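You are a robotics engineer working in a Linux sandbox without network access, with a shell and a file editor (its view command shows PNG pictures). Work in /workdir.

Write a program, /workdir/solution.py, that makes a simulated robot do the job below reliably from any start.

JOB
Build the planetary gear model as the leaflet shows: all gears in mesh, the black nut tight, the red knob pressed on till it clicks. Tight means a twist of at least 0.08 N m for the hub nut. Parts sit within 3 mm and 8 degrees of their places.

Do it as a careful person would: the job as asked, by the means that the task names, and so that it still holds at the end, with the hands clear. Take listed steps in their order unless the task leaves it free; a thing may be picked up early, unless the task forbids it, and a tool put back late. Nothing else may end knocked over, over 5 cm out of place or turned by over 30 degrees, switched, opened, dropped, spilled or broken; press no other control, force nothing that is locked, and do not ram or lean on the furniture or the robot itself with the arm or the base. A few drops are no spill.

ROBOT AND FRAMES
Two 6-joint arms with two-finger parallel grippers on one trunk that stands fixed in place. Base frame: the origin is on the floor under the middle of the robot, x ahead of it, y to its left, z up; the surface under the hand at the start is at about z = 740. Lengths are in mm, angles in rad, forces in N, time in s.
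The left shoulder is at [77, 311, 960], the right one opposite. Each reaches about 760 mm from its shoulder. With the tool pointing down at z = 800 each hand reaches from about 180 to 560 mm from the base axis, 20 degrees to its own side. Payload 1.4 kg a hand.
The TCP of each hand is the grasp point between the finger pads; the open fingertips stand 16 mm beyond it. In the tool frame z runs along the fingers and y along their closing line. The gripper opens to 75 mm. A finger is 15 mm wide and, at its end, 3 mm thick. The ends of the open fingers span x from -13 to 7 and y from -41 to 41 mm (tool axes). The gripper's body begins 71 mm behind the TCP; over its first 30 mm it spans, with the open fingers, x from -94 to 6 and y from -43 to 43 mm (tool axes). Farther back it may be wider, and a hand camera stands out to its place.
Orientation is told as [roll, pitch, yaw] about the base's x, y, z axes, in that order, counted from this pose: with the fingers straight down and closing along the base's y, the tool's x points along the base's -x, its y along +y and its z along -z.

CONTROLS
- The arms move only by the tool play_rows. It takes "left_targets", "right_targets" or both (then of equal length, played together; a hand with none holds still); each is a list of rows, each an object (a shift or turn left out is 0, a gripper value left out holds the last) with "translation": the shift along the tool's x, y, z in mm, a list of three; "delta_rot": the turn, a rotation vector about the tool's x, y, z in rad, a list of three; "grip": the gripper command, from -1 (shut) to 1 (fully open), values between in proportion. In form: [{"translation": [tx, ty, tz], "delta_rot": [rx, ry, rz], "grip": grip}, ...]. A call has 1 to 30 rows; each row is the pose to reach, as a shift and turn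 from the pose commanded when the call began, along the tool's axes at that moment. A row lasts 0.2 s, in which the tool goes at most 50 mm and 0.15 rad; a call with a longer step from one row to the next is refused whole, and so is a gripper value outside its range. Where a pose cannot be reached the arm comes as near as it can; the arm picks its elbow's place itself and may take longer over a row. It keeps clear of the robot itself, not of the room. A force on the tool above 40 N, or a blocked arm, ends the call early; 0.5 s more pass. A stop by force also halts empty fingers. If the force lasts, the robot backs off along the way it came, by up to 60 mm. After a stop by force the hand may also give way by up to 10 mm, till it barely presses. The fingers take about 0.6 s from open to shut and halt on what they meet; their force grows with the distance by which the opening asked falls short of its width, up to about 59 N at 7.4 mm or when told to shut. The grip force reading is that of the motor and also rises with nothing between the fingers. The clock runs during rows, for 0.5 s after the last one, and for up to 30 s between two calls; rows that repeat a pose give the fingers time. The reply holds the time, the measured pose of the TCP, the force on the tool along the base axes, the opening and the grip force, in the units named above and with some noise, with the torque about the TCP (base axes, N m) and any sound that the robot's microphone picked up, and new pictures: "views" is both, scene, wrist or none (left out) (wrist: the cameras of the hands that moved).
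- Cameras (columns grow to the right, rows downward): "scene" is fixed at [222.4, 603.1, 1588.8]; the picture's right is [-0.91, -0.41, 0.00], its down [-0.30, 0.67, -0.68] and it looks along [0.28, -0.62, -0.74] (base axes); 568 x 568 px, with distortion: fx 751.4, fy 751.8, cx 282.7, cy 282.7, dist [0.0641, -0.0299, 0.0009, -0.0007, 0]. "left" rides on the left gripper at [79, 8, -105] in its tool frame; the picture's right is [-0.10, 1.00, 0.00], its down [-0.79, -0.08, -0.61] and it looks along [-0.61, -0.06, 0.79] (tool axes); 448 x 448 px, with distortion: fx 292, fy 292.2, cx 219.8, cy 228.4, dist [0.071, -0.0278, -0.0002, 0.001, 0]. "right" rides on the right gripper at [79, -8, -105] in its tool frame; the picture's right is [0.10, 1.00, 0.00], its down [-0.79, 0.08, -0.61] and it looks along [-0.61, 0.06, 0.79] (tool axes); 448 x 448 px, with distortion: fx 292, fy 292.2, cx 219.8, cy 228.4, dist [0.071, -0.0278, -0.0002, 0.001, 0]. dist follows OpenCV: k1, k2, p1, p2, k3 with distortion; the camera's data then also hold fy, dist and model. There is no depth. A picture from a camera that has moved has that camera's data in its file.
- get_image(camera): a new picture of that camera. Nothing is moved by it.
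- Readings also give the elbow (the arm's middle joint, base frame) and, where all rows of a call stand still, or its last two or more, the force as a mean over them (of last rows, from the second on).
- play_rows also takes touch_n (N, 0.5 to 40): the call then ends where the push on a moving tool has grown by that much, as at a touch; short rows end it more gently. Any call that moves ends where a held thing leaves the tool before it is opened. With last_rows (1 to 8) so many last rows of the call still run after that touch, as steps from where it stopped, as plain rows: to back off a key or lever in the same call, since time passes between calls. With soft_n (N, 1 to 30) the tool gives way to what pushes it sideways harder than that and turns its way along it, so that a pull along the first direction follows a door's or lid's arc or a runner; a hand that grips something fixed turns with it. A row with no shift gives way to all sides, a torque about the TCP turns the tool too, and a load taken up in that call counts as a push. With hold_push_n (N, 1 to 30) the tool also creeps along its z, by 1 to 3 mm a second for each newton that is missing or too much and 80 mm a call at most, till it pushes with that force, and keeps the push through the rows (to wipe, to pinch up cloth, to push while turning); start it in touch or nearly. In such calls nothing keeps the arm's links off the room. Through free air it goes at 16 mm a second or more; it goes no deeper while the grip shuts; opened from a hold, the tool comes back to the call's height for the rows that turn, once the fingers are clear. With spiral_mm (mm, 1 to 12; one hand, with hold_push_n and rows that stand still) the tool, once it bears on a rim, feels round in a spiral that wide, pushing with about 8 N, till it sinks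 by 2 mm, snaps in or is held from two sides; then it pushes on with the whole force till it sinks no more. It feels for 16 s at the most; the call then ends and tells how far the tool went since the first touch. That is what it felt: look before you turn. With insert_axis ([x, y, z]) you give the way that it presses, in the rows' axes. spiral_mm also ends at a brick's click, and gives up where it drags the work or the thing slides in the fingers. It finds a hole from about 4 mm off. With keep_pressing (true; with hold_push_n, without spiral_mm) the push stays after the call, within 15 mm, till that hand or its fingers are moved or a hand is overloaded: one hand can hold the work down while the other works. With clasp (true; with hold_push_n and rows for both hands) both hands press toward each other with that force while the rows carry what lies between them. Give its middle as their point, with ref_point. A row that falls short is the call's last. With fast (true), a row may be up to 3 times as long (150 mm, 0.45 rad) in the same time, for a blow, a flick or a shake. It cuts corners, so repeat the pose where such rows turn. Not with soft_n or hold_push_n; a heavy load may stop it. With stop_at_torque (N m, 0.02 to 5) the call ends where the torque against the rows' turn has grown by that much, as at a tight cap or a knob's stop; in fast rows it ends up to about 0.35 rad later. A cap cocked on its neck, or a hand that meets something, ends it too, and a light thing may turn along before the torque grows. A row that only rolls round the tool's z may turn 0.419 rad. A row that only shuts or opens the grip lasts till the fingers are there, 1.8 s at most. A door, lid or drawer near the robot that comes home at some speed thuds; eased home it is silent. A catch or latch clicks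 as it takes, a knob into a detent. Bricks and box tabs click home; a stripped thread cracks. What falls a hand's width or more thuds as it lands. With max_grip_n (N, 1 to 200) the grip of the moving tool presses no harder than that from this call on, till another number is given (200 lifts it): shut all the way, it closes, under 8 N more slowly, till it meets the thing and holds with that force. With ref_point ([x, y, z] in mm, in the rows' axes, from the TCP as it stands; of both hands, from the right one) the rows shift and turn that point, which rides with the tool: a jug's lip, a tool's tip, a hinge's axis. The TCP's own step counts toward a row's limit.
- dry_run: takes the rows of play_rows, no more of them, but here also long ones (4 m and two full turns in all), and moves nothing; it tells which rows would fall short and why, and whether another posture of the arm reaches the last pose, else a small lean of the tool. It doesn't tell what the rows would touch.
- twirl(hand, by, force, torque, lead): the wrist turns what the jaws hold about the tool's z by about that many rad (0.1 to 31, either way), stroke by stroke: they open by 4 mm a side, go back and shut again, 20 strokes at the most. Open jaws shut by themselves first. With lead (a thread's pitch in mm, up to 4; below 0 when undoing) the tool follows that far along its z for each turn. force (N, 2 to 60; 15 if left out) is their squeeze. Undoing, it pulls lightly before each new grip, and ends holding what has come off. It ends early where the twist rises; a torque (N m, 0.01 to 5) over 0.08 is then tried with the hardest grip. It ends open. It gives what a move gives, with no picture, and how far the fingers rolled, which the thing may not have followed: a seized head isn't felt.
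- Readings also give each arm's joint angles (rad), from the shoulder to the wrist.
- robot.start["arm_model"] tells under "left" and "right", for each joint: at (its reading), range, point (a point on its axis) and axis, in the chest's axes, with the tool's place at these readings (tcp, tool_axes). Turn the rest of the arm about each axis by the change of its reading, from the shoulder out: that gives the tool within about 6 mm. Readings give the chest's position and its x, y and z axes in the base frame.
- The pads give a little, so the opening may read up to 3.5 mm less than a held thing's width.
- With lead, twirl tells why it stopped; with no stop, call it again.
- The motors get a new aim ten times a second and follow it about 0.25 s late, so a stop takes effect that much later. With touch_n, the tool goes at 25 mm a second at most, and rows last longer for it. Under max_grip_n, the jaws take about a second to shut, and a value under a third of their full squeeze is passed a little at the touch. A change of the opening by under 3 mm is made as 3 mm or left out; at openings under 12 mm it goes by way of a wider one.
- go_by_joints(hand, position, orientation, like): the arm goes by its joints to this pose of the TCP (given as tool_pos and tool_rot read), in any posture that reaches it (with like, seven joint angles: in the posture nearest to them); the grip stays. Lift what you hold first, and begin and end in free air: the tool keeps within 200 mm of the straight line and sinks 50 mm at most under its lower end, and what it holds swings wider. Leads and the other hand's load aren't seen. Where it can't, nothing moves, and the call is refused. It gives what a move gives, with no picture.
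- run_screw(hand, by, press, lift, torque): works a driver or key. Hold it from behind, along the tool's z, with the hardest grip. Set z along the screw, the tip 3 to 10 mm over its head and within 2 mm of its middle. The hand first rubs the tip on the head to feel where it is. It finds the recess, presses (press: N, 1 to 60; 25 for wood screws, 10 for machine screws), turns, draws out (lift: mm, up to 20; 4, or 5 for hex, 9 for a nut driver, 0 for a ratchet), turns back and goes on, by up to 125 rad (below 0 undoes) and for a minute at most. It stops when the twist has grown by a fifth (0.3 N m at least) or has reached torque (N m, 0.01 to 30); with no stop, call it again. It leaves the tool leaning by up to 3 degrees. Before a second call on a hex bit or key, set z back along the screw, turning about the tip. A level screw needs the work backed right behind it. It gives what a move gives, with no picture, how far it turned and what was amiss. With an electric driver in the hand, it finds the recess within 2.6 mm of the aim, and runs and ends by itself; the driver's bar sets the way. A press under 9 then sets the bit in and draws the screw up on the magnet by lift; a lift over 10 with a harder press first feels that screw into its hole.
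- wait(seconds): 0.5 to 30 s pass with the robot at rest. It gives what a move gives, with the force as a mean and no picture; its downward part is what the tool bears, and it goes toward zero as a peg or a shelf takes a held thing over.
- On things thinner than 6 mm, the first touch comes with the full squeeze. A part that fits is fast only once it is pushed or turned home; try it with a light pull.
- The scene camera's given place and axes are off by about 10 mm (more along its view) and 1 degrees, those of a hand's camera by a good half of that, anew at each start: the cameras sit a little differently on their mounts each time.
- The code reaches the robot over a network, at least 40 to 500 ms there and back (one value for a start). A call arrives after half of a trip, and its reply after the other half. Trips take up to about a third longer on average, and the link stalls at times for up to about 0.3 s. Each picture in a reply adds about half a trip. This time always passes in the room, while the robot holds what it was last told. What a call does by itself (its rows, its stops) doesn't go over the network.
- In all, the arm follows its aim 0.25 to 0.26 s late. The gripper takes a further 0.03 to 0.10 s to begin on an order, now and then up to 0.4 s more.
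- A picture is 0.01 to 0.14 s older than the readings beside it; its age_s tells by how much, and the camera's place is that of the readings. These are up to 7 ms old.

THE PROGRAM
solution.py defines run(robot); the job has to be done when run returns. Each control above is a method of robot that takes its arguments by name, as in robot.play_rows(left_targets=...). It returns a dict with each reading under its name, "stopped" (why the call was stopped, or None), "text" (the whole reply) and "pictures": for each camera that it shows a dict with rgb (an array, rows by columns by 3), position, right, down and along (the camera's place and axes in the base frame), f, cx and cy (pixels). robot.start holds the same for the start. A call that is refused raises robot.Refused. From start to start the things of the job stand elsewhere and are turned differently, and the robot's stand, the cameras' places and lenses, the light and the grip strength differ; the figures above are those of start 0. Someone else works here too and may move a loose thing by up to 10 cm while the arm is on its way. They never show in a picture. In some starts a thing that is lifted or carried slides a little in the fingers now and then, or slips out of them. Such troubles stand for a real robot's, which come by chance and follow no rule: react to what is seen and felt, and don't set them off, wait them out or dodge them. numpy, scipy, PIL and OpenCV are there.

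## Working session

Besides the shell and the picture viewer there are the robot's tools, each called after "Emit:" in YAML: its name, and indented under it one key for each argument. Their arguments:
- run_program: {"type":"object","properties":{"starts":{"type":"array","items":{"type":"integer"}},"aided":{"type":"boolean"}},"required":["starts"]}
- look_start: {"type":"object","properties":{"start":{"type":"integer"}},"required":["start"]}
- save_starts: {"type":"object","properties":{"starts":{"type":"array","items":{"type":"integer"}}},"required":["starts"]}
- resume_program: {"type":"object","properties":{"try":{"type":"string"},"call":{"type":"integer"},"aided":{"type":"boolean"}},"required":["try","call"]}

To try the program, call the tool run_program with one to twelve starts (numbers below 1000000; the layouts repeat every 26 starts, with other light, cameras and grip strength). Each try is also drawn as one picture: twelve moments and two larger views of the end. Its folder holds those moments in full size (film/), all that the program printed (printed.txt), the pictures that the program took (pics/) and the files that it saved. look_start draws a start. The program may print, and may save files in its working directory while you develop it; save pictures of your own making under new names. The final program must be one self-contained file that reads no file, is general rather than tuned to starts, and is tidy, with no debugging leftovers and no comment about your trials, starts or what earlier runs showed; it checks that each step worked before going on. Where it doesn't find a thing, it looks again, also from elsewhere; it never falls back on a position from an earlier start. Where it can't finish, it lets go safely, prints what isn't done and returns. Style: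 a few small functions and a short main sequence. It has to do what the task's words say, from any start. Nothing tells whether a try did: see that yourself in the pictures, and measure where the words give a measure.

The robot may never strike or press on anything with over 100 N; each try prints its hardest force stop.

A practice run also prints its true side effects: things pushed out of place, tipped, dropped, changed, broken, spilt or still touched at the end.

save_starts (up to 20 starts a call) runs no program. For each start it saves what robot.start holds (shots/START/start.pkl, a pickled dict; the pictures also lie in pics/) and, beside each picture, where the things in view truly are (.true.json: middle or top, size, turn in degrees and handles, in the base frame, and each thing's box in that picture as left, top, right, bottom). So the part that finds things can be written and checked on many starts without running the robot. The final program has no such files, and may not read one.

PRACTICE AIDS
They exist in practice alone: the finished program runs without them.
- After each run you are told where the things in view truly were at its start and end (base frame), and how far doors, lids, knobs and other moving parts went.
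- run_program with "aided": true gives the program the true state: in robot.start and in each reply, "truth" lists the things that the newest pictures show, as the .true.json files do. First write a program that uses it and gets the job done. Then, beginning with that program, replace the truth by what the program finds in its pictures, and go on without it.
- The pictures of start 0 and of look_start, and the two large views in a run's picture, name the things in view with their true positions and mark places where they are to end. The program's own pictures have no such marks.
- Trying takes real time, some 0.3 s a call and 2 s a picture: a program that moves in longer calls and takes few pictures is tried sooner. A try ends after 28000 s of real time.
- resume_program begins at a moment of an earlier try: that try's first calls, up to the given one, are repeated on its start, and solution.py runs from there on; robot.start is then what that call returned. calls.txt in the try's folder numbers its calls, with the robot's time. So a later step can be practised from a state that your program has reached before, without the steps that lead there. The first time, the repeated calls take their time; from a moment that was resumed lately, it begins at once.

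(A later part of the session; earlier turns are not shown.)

```bash
cd /workdir; cat src/i_work.py
```

```text
# ---------------------------------------------------------------- picking up and setting down

BASE_WEIGHT = 7.0


def review(bench, view, part):
    """Finds the part and its loose neighbours in the view; tells how far the part has gone."""
    for other in bench.parts:
        if other is not part and other.seat is None and length(other.centre - part.centre) < 70 + other.kind.radius + part.kind.radius:
            if other.kind not in (RACK, BEARING) and not other.lost and (np.abs(view.project(other.centre) - view.centre) < 190).all():
                bench.locate(view, other)
                other.lost = False
    gone = bench.locate(view, part)
    if gone == np.inf:
        part.lost = True
        raise Mishap(f"the {part.kind.name} isn't where it was")
    return gone


def pull(bench, arm, part, start, end):
    """Comes down on the part and draws it along by short stretches. If the fingertips slide over it instead,
    they lift off before they get to its edge and tip it."""
    arm.sink(start, 15, depth=10)
    log("   drag from 0", gap(start, arm.tool)); arm.look()  # dev
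    lead = start[:2, 3] - part.centre[:2]
    for shares in np.linspace(0, 1, 27).reshape(-1, 3):
        arm.follow([nudged(start, gap(start, end) * share) for share in shares], 2)
        gone = bench.locate(arm.look(), part)
        log("   at", gap(start, arm.tool)[:3], "slip", arm.tool[:2, 3] - part.centre[:2] - lead)  # dev
        if gone > 30 or length(arm.tool[:2, 3] - part.centre[:2] - lead) > 19:
            break
    arm.rise(50)


def draw_near(bench, part):
    """Drags a part that no grip reaches toward the robot; if it stays behind, tries a little to either side."""
    origin, (arm, start, _) = part.centre, best_drag(bench, bench.arms, part)
    arm.open(0)
    bench.go(arm, raised(start, 60))
    review(bench, arm.look(), part)
    for aside in 0, -3.5, 3.5:
        if length(part.centre - origin) > 30:
            return
        start = best_drag(bench, [arm], part)[1]
        bench.go(arm, raised(start, 25))
        arm.land(raised(start, 15), within=4)
        if review(bench, arm.look(), part) < 12:
            pull(bench, arm, part, *np.array(best_drag(bench, [arm], part)[1:]) @ flat(aside))
            review(bench, arm.look(), part)


def grasp(arm, part, grip, rise=18):
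    """Comes down round the part from rise mm above, and shuts the fingers on it."""
    goal = part.frame @ grip.frame
    for _ in range(3):
        arm.sink(goal, rise)
        miss = gap(arm.tool, goal)
        log("   sink", miss[:3], np.degrees(miss[3:]))  # dev
        if length(miss[:2]) < 2.2 and abs(miss[2]) < 3:
            break
    if length(miss[:3]) > 7:
        raise Mishap(f"the fingers don't get round the {part.kind.name}")
    arm.open(0)
    log("   shut", arm.opening, grip.width)  # dev
    if abs(arm.opening + 1 - grip.width) > 3.5:
        part.lost = part.seat is None
        arm.open(grip.width + PLAY)
        raise Mishap(f"the fingers missed the {part.kind.name}")
    arm.load, arm.hold = part, inv(arm.tool) @ part.frame
    arm.hold[1, 3] -= (arm.hold @ grip.frame)[1, 3]


def take(bench, part, seats):
    """Picks the part up with a grip that suits its next move, and gives that move; or only drags it nearer.
    An outstretched arm sees it elsewhere than a bent one, so after a few looks a grip that still reaches it is kept."""
    arms, kept = bench.arms, None
    for looks in range(6):
        move = kept or next_move(bench, arms, part, seats)
        if not move:
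            return draw_near(bench, part)
        arm, grip = move[:2]
        arm.open(grip.width + PLAY)
        bench.go(arm, raised(part.frame @ grip.frame, 28 if looks else 65))
        gone = review(bench, arm.look(), part)
        if looks and gone < 8:
            break
        arms = [arm] if gone < 30 else bench.arms
        kept = looks > 1 and gone < 30 and strain(arm, part.frame @ grip.frame) < np.inf and move
    else:
        raise Mishap(f"the {part.kind.name} keeps moving")
    arm.land(raised(part.frame @ grip.frame, 20), within=3)
    grasp(arm, part, grip)
    arm.weight = BASE_WEIGHT * (part is bench.base)
    arm.rise(25, pace=6)
    return move


def check_hold(arm, view):
    """Measures how the load sits in the fingers."""
    if arm.opening < 3:
        raise Mishap(f"the {arm.load.kind.name} has slipped out")
    mesh, tries = joined([(arm.load.kind.mesh, inv(pose(PAD)) @ arm.hold)]), []
    for doubt, widths in ([2, 0.6, 1.2, 0.012, 0.03, 0.05], WIDE), ([5, 0.6, 4, 0.012, 0.12, 0.05], (12, 8) + WIDE):
        tries.append(fit([arm.own(view)], mesh, pose(PAD), doubt, widths=widths))
        log("  hold", view.number, gap(pose(PAD), tries[-1][0]) * [1, 1, 1, 57, 57, 57], "%.2f" % tries[-1][1])  # dev
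        if tries[0][1] > FOUND:
            break
    frame, support = tries[-1] if tries[-1][1] > tries[0][1] + 0.06 else tries[0]
    if support > 0.2:
        arm.hold = frame @ inv(pose(PAD)) @ arm.hold


def has_tipped(arm, view):
    """Whether the load has swung far round between the pads."""
    mesh = joined([(arm.load.kind.mesh, inv(pose(PAD)) @ arm.hold)])
    level, *swung = [fit([arm.own(view)], mesh, pose(PAD) @ tipped(pitch), [3, 0.6, 3, 0.012, 0.04, 0.05], widths=WIDE)[1]
                     for pitch in (0, -0.6, 0.6)]
    return max(swung) > level + 0.11


def let_go(arm):
    part, arm.load, arm.weight = arm.load, None, 0.0
    if part:
        part.frame = arm.tool @ arm.hold
    with suppress(Mishap):
        arm.follow([raised(arm.tool, 0.5)])
    arm.open(min(arm.opening + 10, 75))
    arm.rise(35, pace=6)


def put_down(bench, arm, goal):
    """Sets the load on the table."""
    part = arm.load
    bench.go(arm, raised(goal @ inv(arm.hold), 35))
    if part is not bench.base:
        check_hold(arm, arm.look())
    arm.sink(goal @ inv(arm.hold), 20, depth=5)
    if arm.weight:
        arm.weight = 0.0
        arm.follow([goal @ inv(arm.hold)] * 5, np.linspace(-BASE_WEIGHT, 1, 5))
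    log("   put", gap(arm.tool @ arm.hold, goal))  # dev
    let_go(arm)
    part.frame = on_table(part.frame)
    if part is bench.base:
        bench.set_base(part.frame)


def shift_base(bench):
    """Carries the base by its shaft to where an arm can build on it, and calibrates the arms there; or only makes room for it."""
    part = first_to_move(bench)
    move = take(bench, part, [])
    if move:
        put_down(bench, move.arm, move.goal)
    if move and part is bench.base:
        bench.site = None
        bench.learn_arms()


def recover(bench):
    """After a mishap: sets down what is still held, notes where anything fell, and lifts the hands clear."""
    for arm in bench.arms:
        part = arm.load
        if part:
            arm.open(0)
        if part and arm.opening < 3:
            frame, arm.load, arm.weight = arm.tool @ arm.hold, None, 0.0
            part.frame, part.lost = on_table(frame), part.seat is None
        elif part and part.seat is None:
            arm.rise(20)
            goals, costs = free_places(bench, part, part.kind.rests[0] if tilt_of(arm.tool @ arm.hold) > 1 else np.eye(4), [arm])
            put_down(bench, arm, goals[(costs + strain(arm, goals @ inv(arm.hold))).argmin()])
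        if arm.load or arm.tool[2, 3] < TABLE + 110:
            let_go(arm)
```

```bash
cd /workdir; cat src/j_build.py src/x_dev.py src/y_main.py src/z_res.py src/z_room.py; cat dev/build.sh dev/release.sh
```

```text
# ---------------------------------------------------------------- building in

# A step of the leaflet: the part; what it goes on, and its seat in that thing's frame; the heights over the seat at which
# it meets that thing and is guided by it; the hardest push (N); and the circling (mm) and twist (rad) that help it in.
Step = namedtuple("Step", "kind host seat entry guided push sweep twist")
STEPS = [*[Step(BEARING, BASE, flat(*pin, PLATE + 0.4), 26, 23, 32, 4, 0.05) for pin in PINS],
         *[Step(PLANET, BASE, flat(*pin, PLATE + 1.3), 18, 15, 30, 4, 0.1) for pin in PINS],
         Step(SUN, BASE, flat(z=PLATE + 0.5, yaw=np.pi / 12), 48, 45, 12, 4, 0.25),
         Step(RING, BASE, flat(z=PLATE + 0.5), 15, 13, 5, 1, 0.11),
         Step(KEEPER, BASE, flat(z=PLATE + 16.7), 13, 10, 20, 4, 0.03),
         Step(CRANK, SUN, flat(z=27.1), 11, 8.5, 20, 3, 0.15),
         Step(NUT, BASE, flat(z=PLATE + 44), 5, 3, 6, 4, 0),
         Step(KNOB, CRANK, flat(52, 0, 10), 10, 5.5, 32, 3.5, 0)]
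NUT_HOME = PLATE + 37  # the height of the tight nut; its step's seat is where the thread begins


def stir(arm, goal, radius, twist, push):
    """Pushes the load toward its goal while circling and turning it to and fro, then eases off."""
    axis, phases = pose((goal @ arm.hold)[:3, 3]), np.linspace(0, 4 * np.pi, 26)
    swell, height = np.sin(phases / 4), max(gap(goal, arm.tool)[2], 0)
    moves = [flat(radius * size * np.cos(phase), radius * size * np.sin(phase), max(height - 2 * phase, 0), twist * np.sin(phase / 2))
             for phase, size in zip(phases, swell)]
    arm.follow(axis @ moves @ inv(axis) @ goal, push * np.minimum(2 * swell, 1))


class Fitting:
    """One step of the leaflet, and how far it has got."""

    def __init__(self, bench, step):
        self.bench, self.step, self.seat, self.arm, self.part, self.pressed = bench, step, step.seat, None, None, False
        self.leeway = 1.5  # mm that the part may stand proud; more once pressing again hasn't helped

    @property
    def host(self):
        return self.bench.all(self.step.host)[0]

    @property
    def clicked(self):
        return any(arm.clicks for arm in self.bench.arms)

    def sight(self, view, turns=1):
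        """Finds the base in the view, and how the host is turned on it."""
        self.bench.sight_base(view)
        if self.host is not self.bench.base:
            self.bench.settle(view, self.host, turns=turns)

    def match_teeth(self, view):
        """Turns the ring's seat so that its teeth meet the gaps of all three planets: back by a third of the sun's turn."""
        sun = self.bench.all(SUN)[0]
        self.bench.settle(view, sun, turns=SUN.twins)
        self.seat = turned_like(RING, self.step.seat @ flat(yaw=-yaw_of(sun.seat) / 3), self.seat)

    def note_seat(self):
        self.part.seat = inv(self.bench.base.frame) @ self.host.frame @ self.seat

    def line_up(self):
        """From a fresh picture: the tool's frame that brings the load to its seat, and how far the load is off it."""
        view = self.arm.look()
        check_hold(self.arm, view)
        if has_tipped(self.arm, view):
            self.part.seat = None
            raise Mishap(f"the {self.part.kind.name} has tipped in the fingers")
        self.sight(view)
        if self.step.kind is RING and self.part.seat is None:
            self.match_teeth(view)
        seat = self.host.frame @ self.seat
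        return seat @ inv(self.arm.hold), gap(seat, self.arm.tool @ self.arm.hold)

    def put_on(self):
        """Lines the load up over its seat, and lowers it onto its host."""
        arm, base, entry, goal = self.arm, self.bench.base, self.step.entry, self.host.frame @ self.seat @ inv(self.arm.hold)
        for _ in range(5):
            self.bench.go(arm, raised(goal, entry + 32 + 80 * base.lost))
            goal, miss = self.line_up()
            if length(miss[:2]) < 12 and miss[2] < entry + 60 and not base.lost:
                arm.land(raised(goal, entry + 9), within=2.5)
                goal, miss = self.line_up()
                if length(miss[:2]) < 6 and not base.lost:
                    return arm.sink(raised(goal, entry), depth=min(entry, 12))
        raise Mishap("the base isn't where it was")

    def press_home(self):
        """Works the load down till it goes no farther: gently till it is guided, then harder each time.
        Tells how far it then stands over its seat."""
        step, height = self.step, np.inf
        for share in 0.1, 0.25, 0.45, 0.7, 1, 1, None:
            goal, miss = self.line_up()
            last, height, guided = height, miss[2], miss[2] < step.guided
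            log("   press", share, miss * [1, 1, 1, 57, 57, 57], truly(Part(step.kind, self.arm.tool @ self.arm.hold)))  # dev
            if length(miss[:2]) > 8:
                self.part.seat = None
                raise Mishap(f"the {step.kind.name} has slid aside")
            if not share or share > 0.5 and not guided or height < 3 and (self.clicked if step.kind is KNOB else last - height < 0.8):
                return height
            with suppress(Mishap):
                stir(self.arm, goal, min(step.sweep, 1.5 if guided else 4), step.twist, step.push * min(share, 1 if guided else 0.2))

    def centre_ring(self):
        """Moves the seated ring to the middle of its play, and tells whether it gets there: it can't if it is a tooth
        out at one of the planets."""
        for attempt in range(5):
            goal, miss = self.line_up()
            log("   centre", miss * [1, 1, 1, 57, 57, 57], truly(Part(RING, self.arm.tool @ self.arm.hold)))  # dev
            if length(miss[:2]) < 1.25 or attempt == 4:
                return length(miss[:2]) < 1.25
            self.arm.sink(flat(*-0.15 * attempt * miss[:2]) @ goal, 4)

    def work_in(self):
        """Presses the load home and tells whether it went in, or has begun to sit tight; else lifts it off."""
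        kind, self.pressed = self.step.kind, False
        self.note_seat()
        height = self.press_home()
        self.pressed = height < (self.step.guided - 1 if kind in (BEARING, KNOB) else 3) and (kind is not RING or self.centre_ring())
        if not self.pressed:
            self.arm.rise(self.step.entry + 15 - min(height, self.step.entry), pace=6)
            self.part.seat = None
        return self.pressed

    def insert(self):
        """Puts the load in. If the crank doesn't go on, the sun's hexagon may be turned a tooth farther than it seems."""
        for _ in range(4):
            self.put_on()
            if self.work_in():
                return
            if self.host.kind is SUN:
                self.host.seat = self.host.seat @ flat(yaw=-np.copysign(np.pi / 6, self.arm.joints[5]))
                self.bench.set_base(self.bench.base.frame)
        raise Mishap(f"the {self.step.kind.name} doesn't go on")

    def seats(self):
        """All frames in which the part is in its place; a host that can turn is first looked at anew."""
        if self.host is not self.bench.base:
            for view in self.bench.views_of(self.host.centre, 190, 1):
                self.sight(view, 18 if self.host.kind is CRANK else 6)
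        turns = {PLANET: 12, SUN: 12, KEEPER: 3, CRANK: 6}.get(self.step.kind, 24)
        return self.step.seat @ np.array([flat(yaw=yaw) for yaw in circle(turns)])

    def bring(self):
        """Takes a part of the step's kind and puts it in; or only brings it nearer to that. Tells whether it is in."""
        bench = self.bench
        part = min((part for part in bench.all(self.step.kind) if part.seat is None),
                   key=lambda part: length(part.centre - bench.base.centre) + 1000 * part.lost)
        bench.require(part)
        seats, host = self.seats(), self.host.frame
        move = take(bench, part, host @ seats)
        if not move or not move.final:
            return move and put_down(bench, move.arm, move.goal)
        self.arm, self.part, self.seat = move.arm, part, inv(host) @ move.goal
        for arm in bench.arms:
            arm.clicks = 0
        self.insert()
        if part.kind is NUT:
            turn_nut(bench, self.arm, [])
        let_go(self.arm)
        return True

    def views(self):
        """Pictures of the part on its seat: from where the hand is, then from other sides."""
        yield self.arm.look()
        yield from self.bench.views_of(self.part.centre, 170 + self.part.kind.radius, 2)

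    def check(self):
        """Tells whether the part sits home. Presses it again if it stands proud; gives it up if it isn't there."""
        bench, part, lowest = self.bench, self.part, np.inf
        for view in self.views():
            self.sight(view)
            self.note_seat()
            lowest = min(lowest, bench.settle(view, part, (0, 6, 12), part.kind.twins))
            part.home = self.pressed and lowest < self.leeway and (self.clicked or part.kind is not KNOB)
            if part.home:
                return True
        if lowest == np.inf:
            part.frame, part.seat, part.lost = on_table(part.frame), None, True
            raise Mishap(f"the {part.kind.name} isn't on its seat")
        part.frame, self.leeway = raised(bench.base.frame @ part.seat, lowest + 1), min(self.leeway + 0.8, 3)
        self.arm, grip = best_move(bench, bench.arms, part, part.frame[None], 0, True)[:2]
        self.arm.open(grip.width + PLAY)
        bench.go(self.arm, raised(part.frame @ grip.frame, 20))
        grasp(self.arm, part, grip)
        if not self.work_in():
            self.insert()
        let_go(self.arm)
        return False

    def attempt(self):
        if self.bench.base.lost:
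            self.bench.seek(self.bench.base)
        if self.part and self.part.seat is not None:
            return self.check()
        if not builders(self.bench) and self.step.kind is not KNOB:
            return shift_base(self.bench)
        return self.bring() and self.check()


# ---------------------------------------------------------------- tightening the nut

def stroke(arm, frame, grip):
    """Tool frames along the longest clockwise turn that the arm can give a part in this frame."""
    tools = frame @ np.array([flat(yaw=yaw) for yaw in circle(56)]) @ grip
    rolls = joints_of(arm.foot, tools)[0][:, 5]
    order = (-rolls).argsort()
    runs = ndimage.label(((strain(arm, tools) < np.inf) & (np.abs(rolls) < 1.88))[order])[0]
    return tools[order][runs == np.bincount(runs, minlength=2)[1:].argmax() + 1]


def ahead_of(arm, tools):
    """The frames of a path from the one nearest to the tool on."""
    return tools[np.argmin([length(gap(arm.tool, tool)[3:]) for tool in tools]):]


def turn_nut(bench, arm, twists):
    """Turns the held nut on to the stroke's end, the more slowly the nearer it is to home. Tells whether the twist
    rose well over those felt before, which hold the wrist's own friction."""
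    frame = bench.base.frame @ arm.load.seat
    tools, rows = ahead_of(arm, stroke(arm, frame, inv(arm.hold))), 2 if arm.load.seat[2, 3] < NUT_HOME + 2 else 6
    for first in range(0, len(tools), rows):
        arm.follow(tools[first:first + rows], 2)
        twists.append(arm.reply[arm.side + "_torque"][2])
        rise = twists[-1] - np.percentile(twists, 40)
        if rise > 0.24:
            print(f"The twist on the nut has risen by {rise:.2f} N m.")
            log("   tight", np.round(twists[-12:], 2).tolist(), np.median(twists))  # dev
            return True
    log("   turned", np.round(twists[-6:], 2).tolist(), truly(arm.load))  # dev
    return False


def tighten(bench, twists):
    """Turns the nut down the shaft, stroke by stroke. Tells whether it is tight on the crank."""
    nut, grip = bench.all(NUT)[0], GRIPS[NUT][0]
    arm = max(bench.arms, key=lambda arm: len(stroke(arm, nut.frame, grip.frame)) - 6 * arm.parked)
    arm.open(grip.width + PLAY)
    bench.go(arm, raised(stroke(arm, nut.frame, grip.frame)[0], 25))
    tight = False
    for _ in range(20):
        view = arm.look()
        if bench.sight_base(view) > 12:
            raise Mishap("the base has moved")
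        height = bench.settle(view, nut, (0, -1))
        if height == np.inf:
            raise Mishap("the nut doesn't show on the shaft")
        nut.seat = raised(nut.seat, height)
        if tight:
            break
        nut.frame = stroke(arm, bench.base.frame @ nut.seat, grip.frame)[0] @ inv(grip.frame)
        grasp(arm, nut, grip, 10)
        tight = turn_nut(bench, arm, twists)
        arm.load = None
        arm.open(grip.width + PLAY)
        arm.follow(raised(ahead_of(arm, stroke(arm, nut.frame, grip.frame)[::-1]), 5))
    arm.rise(40)
    return tight and nut.seat[2, 3] < NUT_HOME + 2.5


import pickle, time, os, traceback  # dev
LOG = None if os.environ.get('DEVLIB') else open('log.txt', 'w')  # dev
PICS, TRUTH, T0 = [], {'calls': 0}, time.time()  # dev
np.set_printoptions(precision=1, suppress=True, linewidth=220, legacy='1.25')  # dev
def log(*things): print('%4d c%-4d' % (TRUTH.get('time', 0), TRUTH['calls']), *things, flush=True, file=LOG)  # dev
def remark(reply):  # dev
    TRUTH['time'] = reply['time']  # dev
    lines = [l for l in reply['text'].split('\n') if l and not l.startswith(('time', 'left_', 'right_', 'chest', 'left joints', 'right joints', 'stops so far'))]  # dev
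    if lines: log('   robot:', lines)  # dev
def keep(view):  # dev
    arm = view.arm; n = len(PICS); PICS.append(n)  # dev
    data = {k: getattr(view, k) for k in 'rgb focal centre dist pose tool joints opening'.split()}  # dev
    data.update(side=arm.side, wood=arm.wood, foot=arm.foot, offsets=arm.offsets.copy(), mount=arm.mount, time=TRUTH.get('time'), truth=TRUTH.get('truth'), load=arm.load and (arm.load.kind.name, arm.hold))  # dev
    data['parts'] = [(p.kind.name, p.frame) for p in TRUTH['bench'].parts] if 'bench' in TRUTH else []  # dev
    data['seats'] = [p.seat for p in TRUTH['bench'].parts]  # dev
    pickle.dump(data, open('v%03d.pkl' % n, 'wb')); view.number = n  # dev
class Spy:  # dev
    def __init__(self, robot): self.robot = robot; self.start = robot.start; self.Refused = robot.Refused; TRUTH['truth'] = robot.start.get('truth')  # dev
    def __getattr__(self, name):  # dev
        thing = getattr(self.robot, name)  # dev
        def call(**kw):  # dev
            TRUTH['calls'] += 1; reply = thing(**kw)  # dev
            if name == 'get_image': TRUTH['truth'] = reply.get('truth')  # dev
            return reply  # dev
        return call  # dev
def truly(part):  # dev
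    near = [t for t in TRUTH.get('truth') or [] if t['name'].replace('gear base', 'base').replace('ball bearing', 'ball').replace('crank knob', 'knob').count(part.kind.name.replace('bearing', 'ball'))]  # dev
    if not near: return ''  # dev
    t = min(near, key=lambda t: length(part.centre - t['centre']))  # dev
    return 'TRUE-me %s foot %s tilt %s yaw %s' % (t['centre'] - part.centre, t['foot_top_z'], t['tilt'], t['yaw'])  # dev
def checkpoint(bench, tag=''):  # dev
    P = bench.parts; ix = lambda p: p and P.index(p)  # dev
    pickle.dump(dict(parts=[(p.kind.name, p.frame, p.seat, p.lost) for p in P], table=bench.table, calls=TRUTH['calls'], arms=[dict({k: v for k, v in vars(a).items() if k not in ('robot', 'reply', 'partner')}, load=ix(a.load)) for a in bench.arms]), open('c%04d.pkl' % TRUTH['calls'], 'wb'))  # dev
    log('checkpoint', tag)  # dev
def restore(robot, path):  # dev
    d = pickle.load(open(path, 'rb')); b = Bench.__new__(Bench); TRUTH.update(bench=b, calls=d['calls'])  # dev
    K = {k.name: k for k in globals().values() if isinstance(k, Kind)}  # dev
    b.robot, b.table, b.sightings, b.parts, b.arms = robot, d['table'], [], [], []  # dev
    for k, f, s, l in d['parts']: p = Part(K[k], f); p.seat, p.lost = s, l; b.parts.append(p)  # dev
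    for v in d['arms']: a = Arm.__new__(Arm); vars(a).update(v, robot=robot, load=v['load'] is not None and b.parts[v['load']] or None); b.arms.append(a)  # dev
    b.arms[1].partner, b.arms[0].partner = b.arms; b.base = b.all(BASE)[0]; return b  # dev
# ---------------------------------------------------------------- the job

def persist(bench, action):
    """Repeats an action till it tells of success, putting things straight after each mishap."""
    trouble = "no attempt worked"
    for _ in range(12):
        checkpoint(bench, getattr(getattr(action, '__self__', 0), 'step', [BASE])[0].name)  # dev
        try:
            if action():
                return
        except Exception as mishap:
            trouble = mishap
            print(f"Setback: {mishap}")
            log("MISHAP", repr(mishap), '' if isinstance(mishap, Mishap) else traceback.format_exc())  # dev
            for _ in range(3):
                with suppress(Exception):
                    recover(bench)
                    break
                log("RECOVERY FAILED")  # dev
    raise Mishap(trouble)


def run(robot):
    robot = Spy(robot)  # dev
    bench = Bench(robot)
    jobs = [(f"the {step.kind.name} put on", Fitting(bench, step).attempt) for step in STEPS]
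    jobs.insert(-1, ("the nut tightened", partial(tighten, bench, [])))
    jobs.insert(0, ("the parts found", bench.survey))
    try:
        while jobs:
            persist(bench, jobs[0][1])
            jobs.pop(0)
        print("The model is built.")
    except Mishap as trouble:
        print(f"Stopped: {trouble}. Not done:", ", ".join(name for name, _ in jobs))
    for arm in bench.arms:
        with suppress(Exception):
            bench.park(arm)
    checkpoint(bench, 'end')  # dev
def run(robot):
    bench = restore(Spy(robot), '/workdir/runs/039_start121/c0301.pkl')
    for arm in bench.arms: arm.reply = robot.start
    for p in bench.parts: p.home = p.seat is not None
    for step in STEPS[4:6]: persist(bench, Fitting(bench, step).attempt)
_moves = moves
def moves(bench, arms, part, seats):
    if part is bench.base and length(part.centre[:2] - [602, -103]) < 15:
        arms = [a for a in arms if a.side == 'right']
    return _moves(bench, arms, part, seats)
#!/bin/bash
# usage: build.sh [extra last file]  (dev build keeps '# dev' lines)
cd /workdir/src; cat [a-y]_*.py $1 > ../solution.py; python -m py_compile ../solution.py && wc -l ../solution.py
#!/bin/bash
cd /workdir/src; cat [a-j]_*.py y_main.py | grep -v '# dev$' > ../solution.py; python -m py_compile ../solution.py && wc -l ../solution.py
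```

```bash
cd /workdir; cat src/c_parts.py src/d_see.py
```

```text
# ---------------------------------------------------------------- the hand and the parts

TABLE, PLATE = 740.0, 15.0
PINS = [36 * np.array([np.cos(angle), np.sin(angle)]) for angle in circle(3) + np.pi / 2]
POSTS = [(-52, 0), (0, 0), (52, 0)]
TOOTH = mirrored((14.1, 2.5), (17.5, 2.2), (20.4, 0.6))
# A finger's sections in the tool's frame: z, back, front, and its inner and outer face beyond half the opening.
FINGER = [(-71, -80, 7, 2.6, 30), (-46, -55, 7, 1.8, 21.5), (-28.8, -37.6, 7, 1.25, 13.8), (-12.8, -26.6, 7, 0.75, 7.45),
          (-0.8, -19.5, 6.9, 0.4, 5.4), (7.2, -11.5, 6.9, 0.15, 4), (13.2, -4.9, 6.9, 0, 2.9), (15.7, -2, 3.5, 0, 2.4)]
PAD = np.array([-1.0, 0, 9.5])  # the middle of the round fingertip
BODY = Mesh(slab(mirrored((-94, 80), (9, 80)), -100, -46, BLACK))


def fingers(opening):
    return Mesh(*[stack([(mirrored((back, (outer - inner) / 2), (front, (outer - inner) / 2))
                          + [0, side * (opening + inner + outer) / 2], z) for z, back, front, inner, outer in FINGER], BLACK)
                  for side in (-1, 1)])


@lru_cache(64)
def hand_points(opening):
    """Points on the fingers and, with room to spare, round the gripper's body and the camera, in the tool's frame."""
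    points = [(x, y, -63) for x in np.linspace(-102, 10, 11) for y in np.linspace(-50, 50, 10)]
    points += [(x, y, z) for x, z in ((62, -84), (84, -88), (103, -101)) for y in np.linspace(-30, 30, 5)]
    for z in *range(-68, 0, 6), *range(0, 17, 2):
        back, front, inner, outer = [np.interp(z, *np.array(FINGER).T[[0, column]]) for column in range(1, 5)]
        points += [(x, side * (opening / 2 + y), z) for x in np.linspace(back, front, 7)
                   for y in (inner, (inner + outer) / 2, outer) for side in (-1, 1)]
    return np.array(points)


class Kind:
    """A sort of part: its mesh; its colours, the main one last; the turns (degrees) after which its outline repeats
    (0 if round) and after which it is the same; how many turns between those only its edges tell apart; and how it may lie."""

    def __init__(self, name, solids, colours, period, same, twins=1, rests=(np.eye(4),)):
        self.name, self.mesh, self.colours, self.rests = name, Mesh(*solids), colours, rests
        self.period, self.same, self.twins = np.radians(period), np.radians(same), twins
        self.points = np.unique(self.mesh.quads.reshape(-1, 3).round(), axis=0)
        self.middle = (self.points.min(0) + self.points.max(0)) / 2 * [period == 360, 0, 1]
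        self.radius = length((self.points - self.middle)[:, :2]).max()


BASE = Kind("base", [slab(rounded(74.2, 74.2, 7.5), 1.5, PLATE, GREY),
                     lathe([(0, PLATE), (3.8, PLATE), (3.8, 62.8), (2.9, 64), (0, 64)], STEEL, count=18),
                     *[lathe([(0, PLATE), (6, PLATE), (6, 15.4), (3.8, 15.4), (3.8, 39.8), (2.2, 41.5), (0, 41.5)], STEEL, at, 18)
                       for at in PINS]], [WHITE, BLACK, GREY], 90, 360, 4)
RACK = Kind("rack", [slab(rounded(75, 18, 4), 1.5, 5, GREY),
                     *[lathe([(0, 5), (6.4, 5), (6.4, 12), (2.7, 12), (2.7, 18), (0, 18)], GREY, at, 18) for at in POSTS]],
            [WHITE, BLACK, GREY], 180, 180)
BEARING = Kind("bearing", [lathe([(4.24, 0), (10.73, 0), (10.73, 7), (9, 7), (6.13, 7), (4.24, 7), (4.24, 0)],
                                 [STEEL, STEEL, STEEL, BLACK, STEEL, STEEL])], [GREY, BLACK], 0, 1)
PLANET = Kind("planet", [lathe([(10.8, 0), (14.6, 0), (14.6, 14), (8, 14), (8, 15.5), (4.4, 15.5), (4.4, 8), (10.8, 8), (10.8, 0)], ORANGE),
                         *teeth(12, TOOTH, 14, 2.6, ORANGE)], [ORANGE], 0, 30, 3)
SUN = Kind("sun", [lathe([(4.2, 0), (14.6, 0), (14.6, 15), (10, 15), (10, 27),
                          (-7, 27), (-7, 35), (-6.1, 37), (-4.2, 37), (4.2, 0)], YELLOW),
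                   *teeth(12, TOOTH, 15.2, 2.9, YELLOW)], [YELLOW], 0, 60, 6)
RING = Kind("ring", [lathe([(56.9, 0), (64.5, 0), (64.5, 15), (56.9, 15), (56.9, 0)], BLUE, count=72),
                     *teeth(36, mirrored((51.3, 1), (57.2, 3.7)), 15, 2, BLUE)], [BLUE], 0, 10, 3)
KEEPER = Kind("keeper", [lathe([(10.55, 0), (17, 0), (17, 9), (10.55, 9), (10.55, 0)], WHITE),
                         *[lathe([(4.15, 0), (9.5, 0), (9.5, 9), (4.15, 9), (4.15, 0)], WHITE, at, 24) for at in PINS],
                         *[slab(mirrored((near, 6.5), (far, 6.5)), 0, 9, WHITE, yaw)
                           for yaw in circle(3) + np.pi / 2 for near, far in ((12, 31), (41, 63))]], [WHITE], 120, 120)
CRANK = Kind("crank", [lathe([(-7.3, 0), (13, 0), (13, 10), (-7.3, 10), (-7.3, 0)], GREEN),
                       slab(mirrored((9, 6.8), (57.2, 6.8), (60, 3.9)), 0, 10, GREEN),
                       lathe([(0, 10), (3, 10), (3, 19), (2, 20), (0, 20)], GREEN, (52, 0), 18)], [GREEN], 360, 360)
NUT = Kind("nut", [lathe([(4.35, 0), (8, 0), (8, 3.9), (14.25, 3.9), (14.25, 15), (4.35, 15), (4.35, 0)], BLACK)], [BLACK], 0, 1)
KNOB = Kind("knob", [lathe([(0, 11), (3.8, 11), (3.8, 0), (7.9, 0), (8, 12), (9.4, 15.5), (9.4, 22.5), (7.5, 26), (0, 26)], RED)],
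            [RED], 0, 1, rests=(flat(-13, 0, 9.2) @ tipped(np.pi / 2), np.eye(4)))


class Part:
    """A thing on the table. Once it is put on, its seat is its frame in the base's; it is home once that is checked."""

    def __init__(self, kind, frame, lost=False):
        self.kind, self.frame, self.seat, self.lost, self.home = kind, frame, None, lost, False

    @property
    def centre(self):
        return carry(self.frame, self.kind.middle)

    @property
    def points(self):
        return carry(self.frame, self.kind.points)

    @property
    def sunk(self):
        """How far the arms' errors make it seem to lie under the table's top."""
        return max(TABLE - self.points[:, 2].min(), 0)

    @property
    def placed(self):
        return self.kind.mesh, self.frame


def on_table(frame):
    """The frame of a part set level on the table; only the knob may lie on its side."""
    if tilt_of(frame) < 1:
        return flat(*frame[:2, 3], TABLE, yaw_of(frame))
    return flat(*carry(frame, KNOB.middle)[:2], TABLE, np.arctan2(*frame[1::-1, 2])) @ KNOB.rests[0]


def spun(kind, frame, yaw):
    """The frame of a part turned about the vertical through its middle."""
    middle = pose(carry(frame, kind.middle))
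    return middle @ flat(yaw=yaw) @ inv(middle) @ frame


def turned_like(kind, frame, old):
    """Of the frames in which the part has the same outline, the one that is turned most like the old one."""
    if tilt_of(frame) > 1:
        return frame
    yaw = yaw_of(inv(frame) @ old)
    return frame @ flat(yaw=yaw - wrap(yaw, kind.period or kind.same))


class Relief:
    """The height of the parts over the table on a grid of 1 mm, widened by a margin."""

    CORNER, SHAPE = np.array([50, -700]), (900, 1400)

    def __init__(self, parts, margin):
        tops = [carry(part.frame, part.kind.mesh.quads[part.kind.mesh.normals @ part.frame[2, :3] > 0.05])
                for part in parts if not part.lost]
        quads = np.concatenate([np.zeros((0, 4, 3)), *tops])
        heights = np.full(self.SHAPE, TABLE, np.float32)
        for quad in quads[quads[:, :, 2].max(1).argsort()]:
            cv2.fillConvexPoly(heights, (quad[:, :2] - self.CORNER)[:, ::-1].round().astype(np.int32), quad[:, 2].max())
        brush = cv2.getStructuringElement(cv2.MORPH_ELLIPSE if margin < 9 else cv2.MORPH_RECT, (2 * margin + 1,) * 2)
        self.heights = cv2.dilate(heights, brush)

    def headroom(self, points):
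        cells = np.clip((points[:, :2] - self.CORNER).round().astype(int), 0, np.subtract(self.SHAPE, 1))
        return (points[:, 2] - self.heights[tuple(cells.T)]).min()


# ---------------------------------------------------------------- pictures

# Colours as log(red / green), log(blue / green) and log brightness, each less that of the table's wood.
SAMPLES = [(WOOD, 0, 0, 0), (WOOD, 0.01, 0, -0.55), (GREY, -0.22, 0.39, -0.3), (WHITE, -0.2, 0.34, 0.4),
           (BLACK, -0.2, 0.37, -1.3), (BLACK, 0, 0.05, -1.45), (ORANGE, 0.5, -0.33, -0.5), (ORANGE, 0.55, -0.33, -1.2),
           (YELLOW, 0, -0.75, -0.4), (YELLOW, 0, -0.75, -1.1), (BLUE, -0.72, 0.98, -0.5), (BLUE, -0.45, 0.85, -1.2),
           (GREEN, -0.95, -0.22, -0.7), (GREEN, -0.6, -0.25, -1.3), (RED, 0.8, 0.28, -0.6), (RED, 0.68, 0.1, -1.2)]
# MAY_LOOK[paint, colour]: how well a colour seen in a picture suits a paint in light, shade or mirror.
MAY_LOOK = np.eye(10, 9)
MAY_LOOK[[GREY, GREY, WHITE, BLACK, STEEL, STEEL, STEEL], [WHITE, BLACK, GREY, GREY, GREY, WHITE, BLACK]] = 0.8
MAY_LOOK[[ORANGE, YELLOW, BLUE, GREEN, RED, STEEL], [BLACK, BLACK, BLACK, BLACK, BLACK, WOOD]] = 0.4
WIDE = (6, 4, 2, 1, 0.7)  # pixels within which an edge is looked for, round by round
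FOUND, FAINT = 0.36, 0.3  # the share of its edges that a part shows when it is found for sure, and at the least


def tones_of(rgb):
    logs = np.log(cv2.GaussianBlur(rgb.astype(np.float32), (0, 0), 0.7) + 8)
    return np.stack([logs[..., 0] - logs[..., 1], logs[..., 2] - logs[..., 1], logs.mean(2)], 2)


def wood_in(rgb, wood=(0.2, -0.38, 4.8), spreads=(0.3, 0.15, 0.08)):
    """The tone of the table's wood in a picture, looked for within narrowing spreads of a guess."""
    tones = tones_of(rgb)[::3, ::3].reshape(-1, 3)
    for spread in spreads:
        alike = (length(tones[:, :2] - wood[:2]) < spread) & (tones[:, 2] > 4.2)
        if alike.sum() > 200:
            wood = np.median(tones[alike], 0)
    return wood


def colours_of(rgb, wood):
    samples, weight = np.array(SAMPLES), np.float32([1, 1, 0.45])
    points = (samples[:, 1:] + wood_in(rgb, wood, (0.12, 0.08))).astype(np.float32) * weight
    return samples[:, 0].astype(np.uint8)[((tones_of(rgb) * weight) @ points.T - (points ** 2).sum(1) / 2).argmax(2)]


class View:
    """A picture, its lens, where the camera stood, and the known things that hide parts of it."""

    def __init__(self, picture, wood):
        self.rgb = picture["rgb"]
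        self.light = (self.rgb.astype(np.float32) / 255) ** 2.2
        self.colours = colours_of(self.rgb, wood)
        self.focal = np.array([picture["f"], picture["fy"]])
        self.centre = np.array([picture["cx"], picture["cy"]])
        self.dist = picture["dist"]
        axes = Rotation.from_matrix(np.c_[picture["right"], picture["down"], picture["along"]])
        self.pose = pose(picture["position"], axes.as_matrix())
        self.blockers = []

    def pixels(self, local):
        x, y = np.moveaxis(local[..., :2] / np.maximum(local[..., 2:], 1.0), -1, 0)
        k1, k2, p1, p2, _ = self.dist
        r2 = np.minimum(x * x + y * y, 1.5)
        gain = 1 + k1 * r2 + k2 * r2 * r2 + np.clip(2 * p1 * y + 2 * p2 * x, -0.01, 0.01)
        return np.stack([x * gain + p2 * r2, y * gain + p1 * r2], -1) * self.focal + self.centre

    def project(self, points):
        return self.pixels(carry(inv(self.pose), points))

    @cached_property
    def open_colours(self):
        return np.where(self.shadow(self.blockers), 9, self.colours).astype(np.uint8)

    def shadow(self, placed):
        """The pixels that these meshes cover."""
        mask = np.zeros(self.colours.shape, np.uint8)
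        for mesh, frame in placed:
            for quad in np.clip(self.project(carry(frame, mesh.quads)) * 4, -9000, 9000).round().astype(np.int32):
                cv2.fillConvexPoly(mask, quad, 1, shift=2)
        return mask


def first_hits(rays, placed):
    """Depth, normal and paint of the nearest face on each ray, all in the camera's frame."""
    depth, normal, paint = np.full(len(rays), 1e5), np.zeros((len(rays), 3)), np.full(len(rays), -1)
    for mesh, frame in placed:
        quads, normals = carry(frame, mesh.quads), mesh.normals @ frame[:3, :3].T
        level = (normals * quads[:, 0]).sum(1)
        front = np.flatnonzero(level < -1e-6)
        spots = quads[front, :, :2] / np.maximum(quads[front, :, 2:], 1.0)
        (left, top), (right, bottom) = spots.min(1).T, spots.max(1).T
        ray, face = np.nonzero((rays[:, :1] > left) & (rays[:, :1] < right) & (rays[:, 1:2] > top) & (rays[:, 1:2] < bottom))
        walls = np.cross(quads[front], np.roll(quads[front], -1, 1))
        inside = (np.einsum("nkj,nj->nk", walls[face], rays[ray]) <= 1e-9).all(1)
        ray, face = ray[inside], front[face[inside]]
        reach = level[face] / (rays[ray] * normals[face]).sum(1)
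        np.minimum.at(depth, ray, reach)
        first = reach <= depth[ray]
        normal[ray[first]], paint[ray[first]] = normals[face[first]], mesh.paints[face[first]]
    return depth, normal, paint


class Edges:
    """Points on those edges of a mesh that a view should show, and the edges that it does show beside them."""

    def __init__(self, view, mesh, frame, others=(), spacing=2.0):
        self.view, local = view, inv(view.pose) @ frame
        facing = ((mesh.quads[:, 0] - inv(local)[:3, 3]) * mesh.normals).sum(1) < 0
        one, other = facing[mesh.sides.T]
        ends = carry(local, mesh.ends)
        index = np.flatnonzero(((one != other) | (mesh.sharp & one)) & (ends[:, :, 2] > 30).all(1))
        marks = np.r_[0, np.cumsum(length(np.diff(view.pixels(ends[index]), axis=1)[:, 0]))]
        steps = np.arange(0.5, marks[-1], max(spacing, marks[-1] / 2500))
        which = np.searchsorted(marks, steps) - 1
        share, index = ((steps - marks[which]) / np.diff(marks)[which])[:, None], index[which]
        points = ends[index, 0] * (1 - share) + ends[index, 1] * share
        at, across = view.pixels(points), unit(np.cross(ends[index, 0], ends[index, 1]) * [1, 1, 0])
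        placed = [(m, inv(view.pose) @ f) for m, f in [(mesh, frame), *others, *view.blockers]]
        rays = np.concatenate([points / points[:, 2:] + side * across * 0.1 / view.focal[0] for side in (-1, 1)])
        depth, normal, paint = [np.array(np.split(found, 2)) for found in first_hits(rays, placed)]
        differ = (np.abs(depth[0] - depth[1]) > 1.5) | (paint[0] != paint[1]) | ((normal[0] * normal[1]).sum(1) < 0.8)
        keep = differ & (depth.min(0) > points[:, 2] - 4) & ((at > 3) & (at < len(view.rgb) - 4)).all(1)
        self.at, self.across, self.paints = at[keep], across[keep, :2], paint[:, keep]
        self.points = carry(view.pose, points[keep])
        self.index, self.share = index[keep], share[keep]  # dev

    def slopes(self, frame):
        """Pixels across each edge for each component of a nudge of the frame."""
        here = self.view.project(self.points)
        gain = np.stack([((self.view.project(self.points + 0.01 * axis) - here) * self.across).sum(1) * 100 for axis in np.eye(3)], 1)
        return np.c_[gain, np.cross(self.points - frame[:3, 3], gain)]

    def seen(self, reach):
        """Offsets of the picture's edges across each point, and how well each suits in contrast and colours."""
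        steps = np.arange(-reach - 2, reach + 2.1, 0.5)
        lines = (self.at[:, None] + steps[:, None] * self.across[:, None]).astype(np.float32)
        along = (self.across[:, None, ::-1] * [0.8, -0.8]).astype(np.float32)
        light = sum(cv2.remap(self.view.light, lines + side * along, None, cv2.INTER_CUBIC, borderMode=cv2.BORDER_REPLICATE)
                    for side in (-1, 0, 1)) / 3
        slope = length(ndimage.gaussian_filter1d(light, 1.3, axis=1, order=1))
        before, here, after = slope[:, 3:-5], slope[:, 4:-4], slope[:, 5:-3]
        peak = (here > before) & (here >= after)
        contrast = here / (np.abs(light[:, 4:-4]).mean(2) + 0.01) ** 0.55
        colours = cv2.remap(self.view.colours, lines, None, cv2.INTER_NEAREST, borderMode=cv2.BORDER_REPLICATE)
        strength = peak * contrast ** 2 / (contrast ** 2 + 0.035 ** 2)
        for (paint, opposite), side in zip((self.paints, self.paints[::-1]), (colours[:, :-8], colours[:, 8:])):
            suits = np.where(paint[:, None] < 0, 1 - (side == opposite[:, None]), MAY_LOOK[paint[:, None], side])
            strength = strength * (0.25 + 0.75 * suits)
        return steps[4:-4] + peak * 0.25 * (before - after) / np.minimum(before - 2 * here + after, -1e-9), strength


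def fit(views, mesh, frame, doubt, others=(), widths=(4, 2, 1, 0.7)):
    """The frame in which the mesh's edges best lie on those of the views, and how much of them was found.
    The doubt is that of the first guess, as a nudge."""
    guess, prior = frame, np.diag(1 / np.array(doubt, float) ** 2)
    for width in widths:
        edges = [found for found in (Edges(view, mesh, frame, others) for view in views) if len(found.at)]
        if not edges:
            return frame, 0.0
        slopes = np.concatenate([found.slopes(frame) for found in edges])
        offsets, strength = map(np.concatenate, zip(*(found.seen(np.ceil(3 * width)) for found in edges)))
        step, back = np.zeros(6), prior @ gap(frame, guess)
        for _ in range(8):
            pull = strength * np.exp(-0.5 * ((offsets - (slopes @ step)[:, None]) / width) ** 2)
            support = pull.sum(1) / (pull.sum(1) + 0.3)
            weighted = slopes.T * support / (2 * width) ** 2
            step = np.linalg.solve(weighted @ slopes + prior, weighted @ ((pull * offsets).sum(1) / (pull.sum(1) + 1e-9)) + back)
        frame = nudged(frame, step)
    return frame, support.sum() / max(len(support), 40)


def colour_share(view, kind, frame, others):
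    """How much of what should show in the part's own colour does so."""
    pixels = np.argwhere(view.shadow([(kind.mesh, frame)]))
    pixels = pixels[::len(pixels) // 600 + 1]
    rays = np.c_[(pixels[:, ::-1] - view.centre) / view.focal, np.ones(len(pixels))]
    rays[:, :2] -= (view.pixels(rays) - pixels[:, ::-1]) / view.focal
    own, whole = (first_hits(rays, [(mesh, inv(view.pose) @ at) for mesh, at in placed])
                  for placed in ([(kind.mesh, frame)], [*others, *view.blockers]))
    shown = pixels[(own[0] < whole[0]) & (own[2] == kind.colours[-1])]
    return (view.colours[tuple(shown.T)] == kind.colours[-1]).sum() / max(len(shown), 10)


def shows(view, kind, frame, support, others):
    """Whether enough of a part's edges, of its colour, and of both together show. The bearing's mirroring steel suits
    many things, so it needs more; the nut's inner edges are black on black."""
    share = colour_share(view, kind, frame, others)
    least = {BEARING: (0.22, 0.3, 0.5), NUT: (0.15, 0.3, 0.42)}.get(kind, (0.22, 0.05, 0.42))
    return np.greater([support, share, support + share / 3], least).all()


def top_view(view, corner, shape, height, step):
    """The colours that the view shows in a level plane, on a grid; 9 where it shows none."""
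    spots = np.stack([*(np.indices(shape) * step + np.reshape(corner, (2, 1, 1))), np.full(shape, height)], 2)
    return cv2.remap(view.open_colours, view.project(spots).astype(np.float32), None, cv2.INTER_NEAREST, borderValue=9)


def stencil(quads, step):
    """Weights that add up to 1 over a flat shape, and to -1 over a band round it."""
    half, band = int((np.abs(quads).max() + 9) / step), np.ones((int(12 / step) | 1,) * 2)
    inside = np.zeros((2 * half + 1,) * 2, np.float32)
    for quad in ((quads[..., ::-1] / step + half) * 4).round().astype(np.int32):
        cv2.fillConvexPoly(inside, quad, 1, shift=2)
    around = cv2.dilate(inside, band) - inside
    return inside / inside.sum() - around / around.sum()


def search(view, kind, rest, centre, half, step, colours=None, count=1):
    """The best places for a part that lies like rest, within half of the centre, as (score up to 1, frame)."""
    corner, shape = np.subtract(centre[:2], half), tuple(int(2 * size / step) + 1 for size in np.broadcast_to(half, 2))
    worth = np.float32([-1] + [-0.3] * 8 + [0])
    worth[colours or kind.colours] = 1
    middle = carry(rest, kind.middle)
    level = np.median(carry(rest, kind.points)[:, 2]) if kind is not BASE else PLATE + TABLE
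    plane = worth[top_view(view, corner, shape, level, step)]
    slant = np.clip((centre[:2] - view.pose[:2, 3]) / (view.pose[2, 3] - level), -2, 2)
    period = kind.period if tilt_of(rest) < 1 else np.pi
    best, turns = np.zeros(shape, np.float32), np.zeros(shape)
    for yaw in circle(max(1, round(period / 0.13)), period) if (plane > 0).any() else []:
        quads = carry(spun(kind, rest, yaw), kind.mesh.quads) - [*middle[:2], level]
        scores = cv2.filter2D(plane, -1, stencil(quads[..., :2] + quads[..., 2:] * slant, step), borderType=cv2.BORDER_CONSTANT) / 2
        turns[scores > best], best = yaw, np.maximum(scores, best)
    found = []
    for _ in range(count):
        cell = np.unravel_index(best.argmax(), shape)
        found.append((best[cell], flat(*(corner + step * np.array(cell) - middle[:2])) @ spun(kind, rest, turns[cell])))
        cv2.circle(best, (int(cell[1]), int(cell[0])), int(max(18, kind.radius) / step), 0, -1)
    return found


def fit_part(views, kind, frame, doubt, others=(), widths=WIDE):
    """Fits a part from the guess and from each of its twins; gives the best frame and support."""
    yaws = circle(kind.twins, kind.same) if tilt_of(frame) < 1 else (0, np.pi)
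    tries = [fit(views, kind.mesh, spun(kind, frame, yaw), doubt, others, widths[:-1]) for yaw in yaws]
    return fit(views, kind.mesh, max(tries, key=lambda found: found[1])[0], doubt, others, widths[-2:])
```

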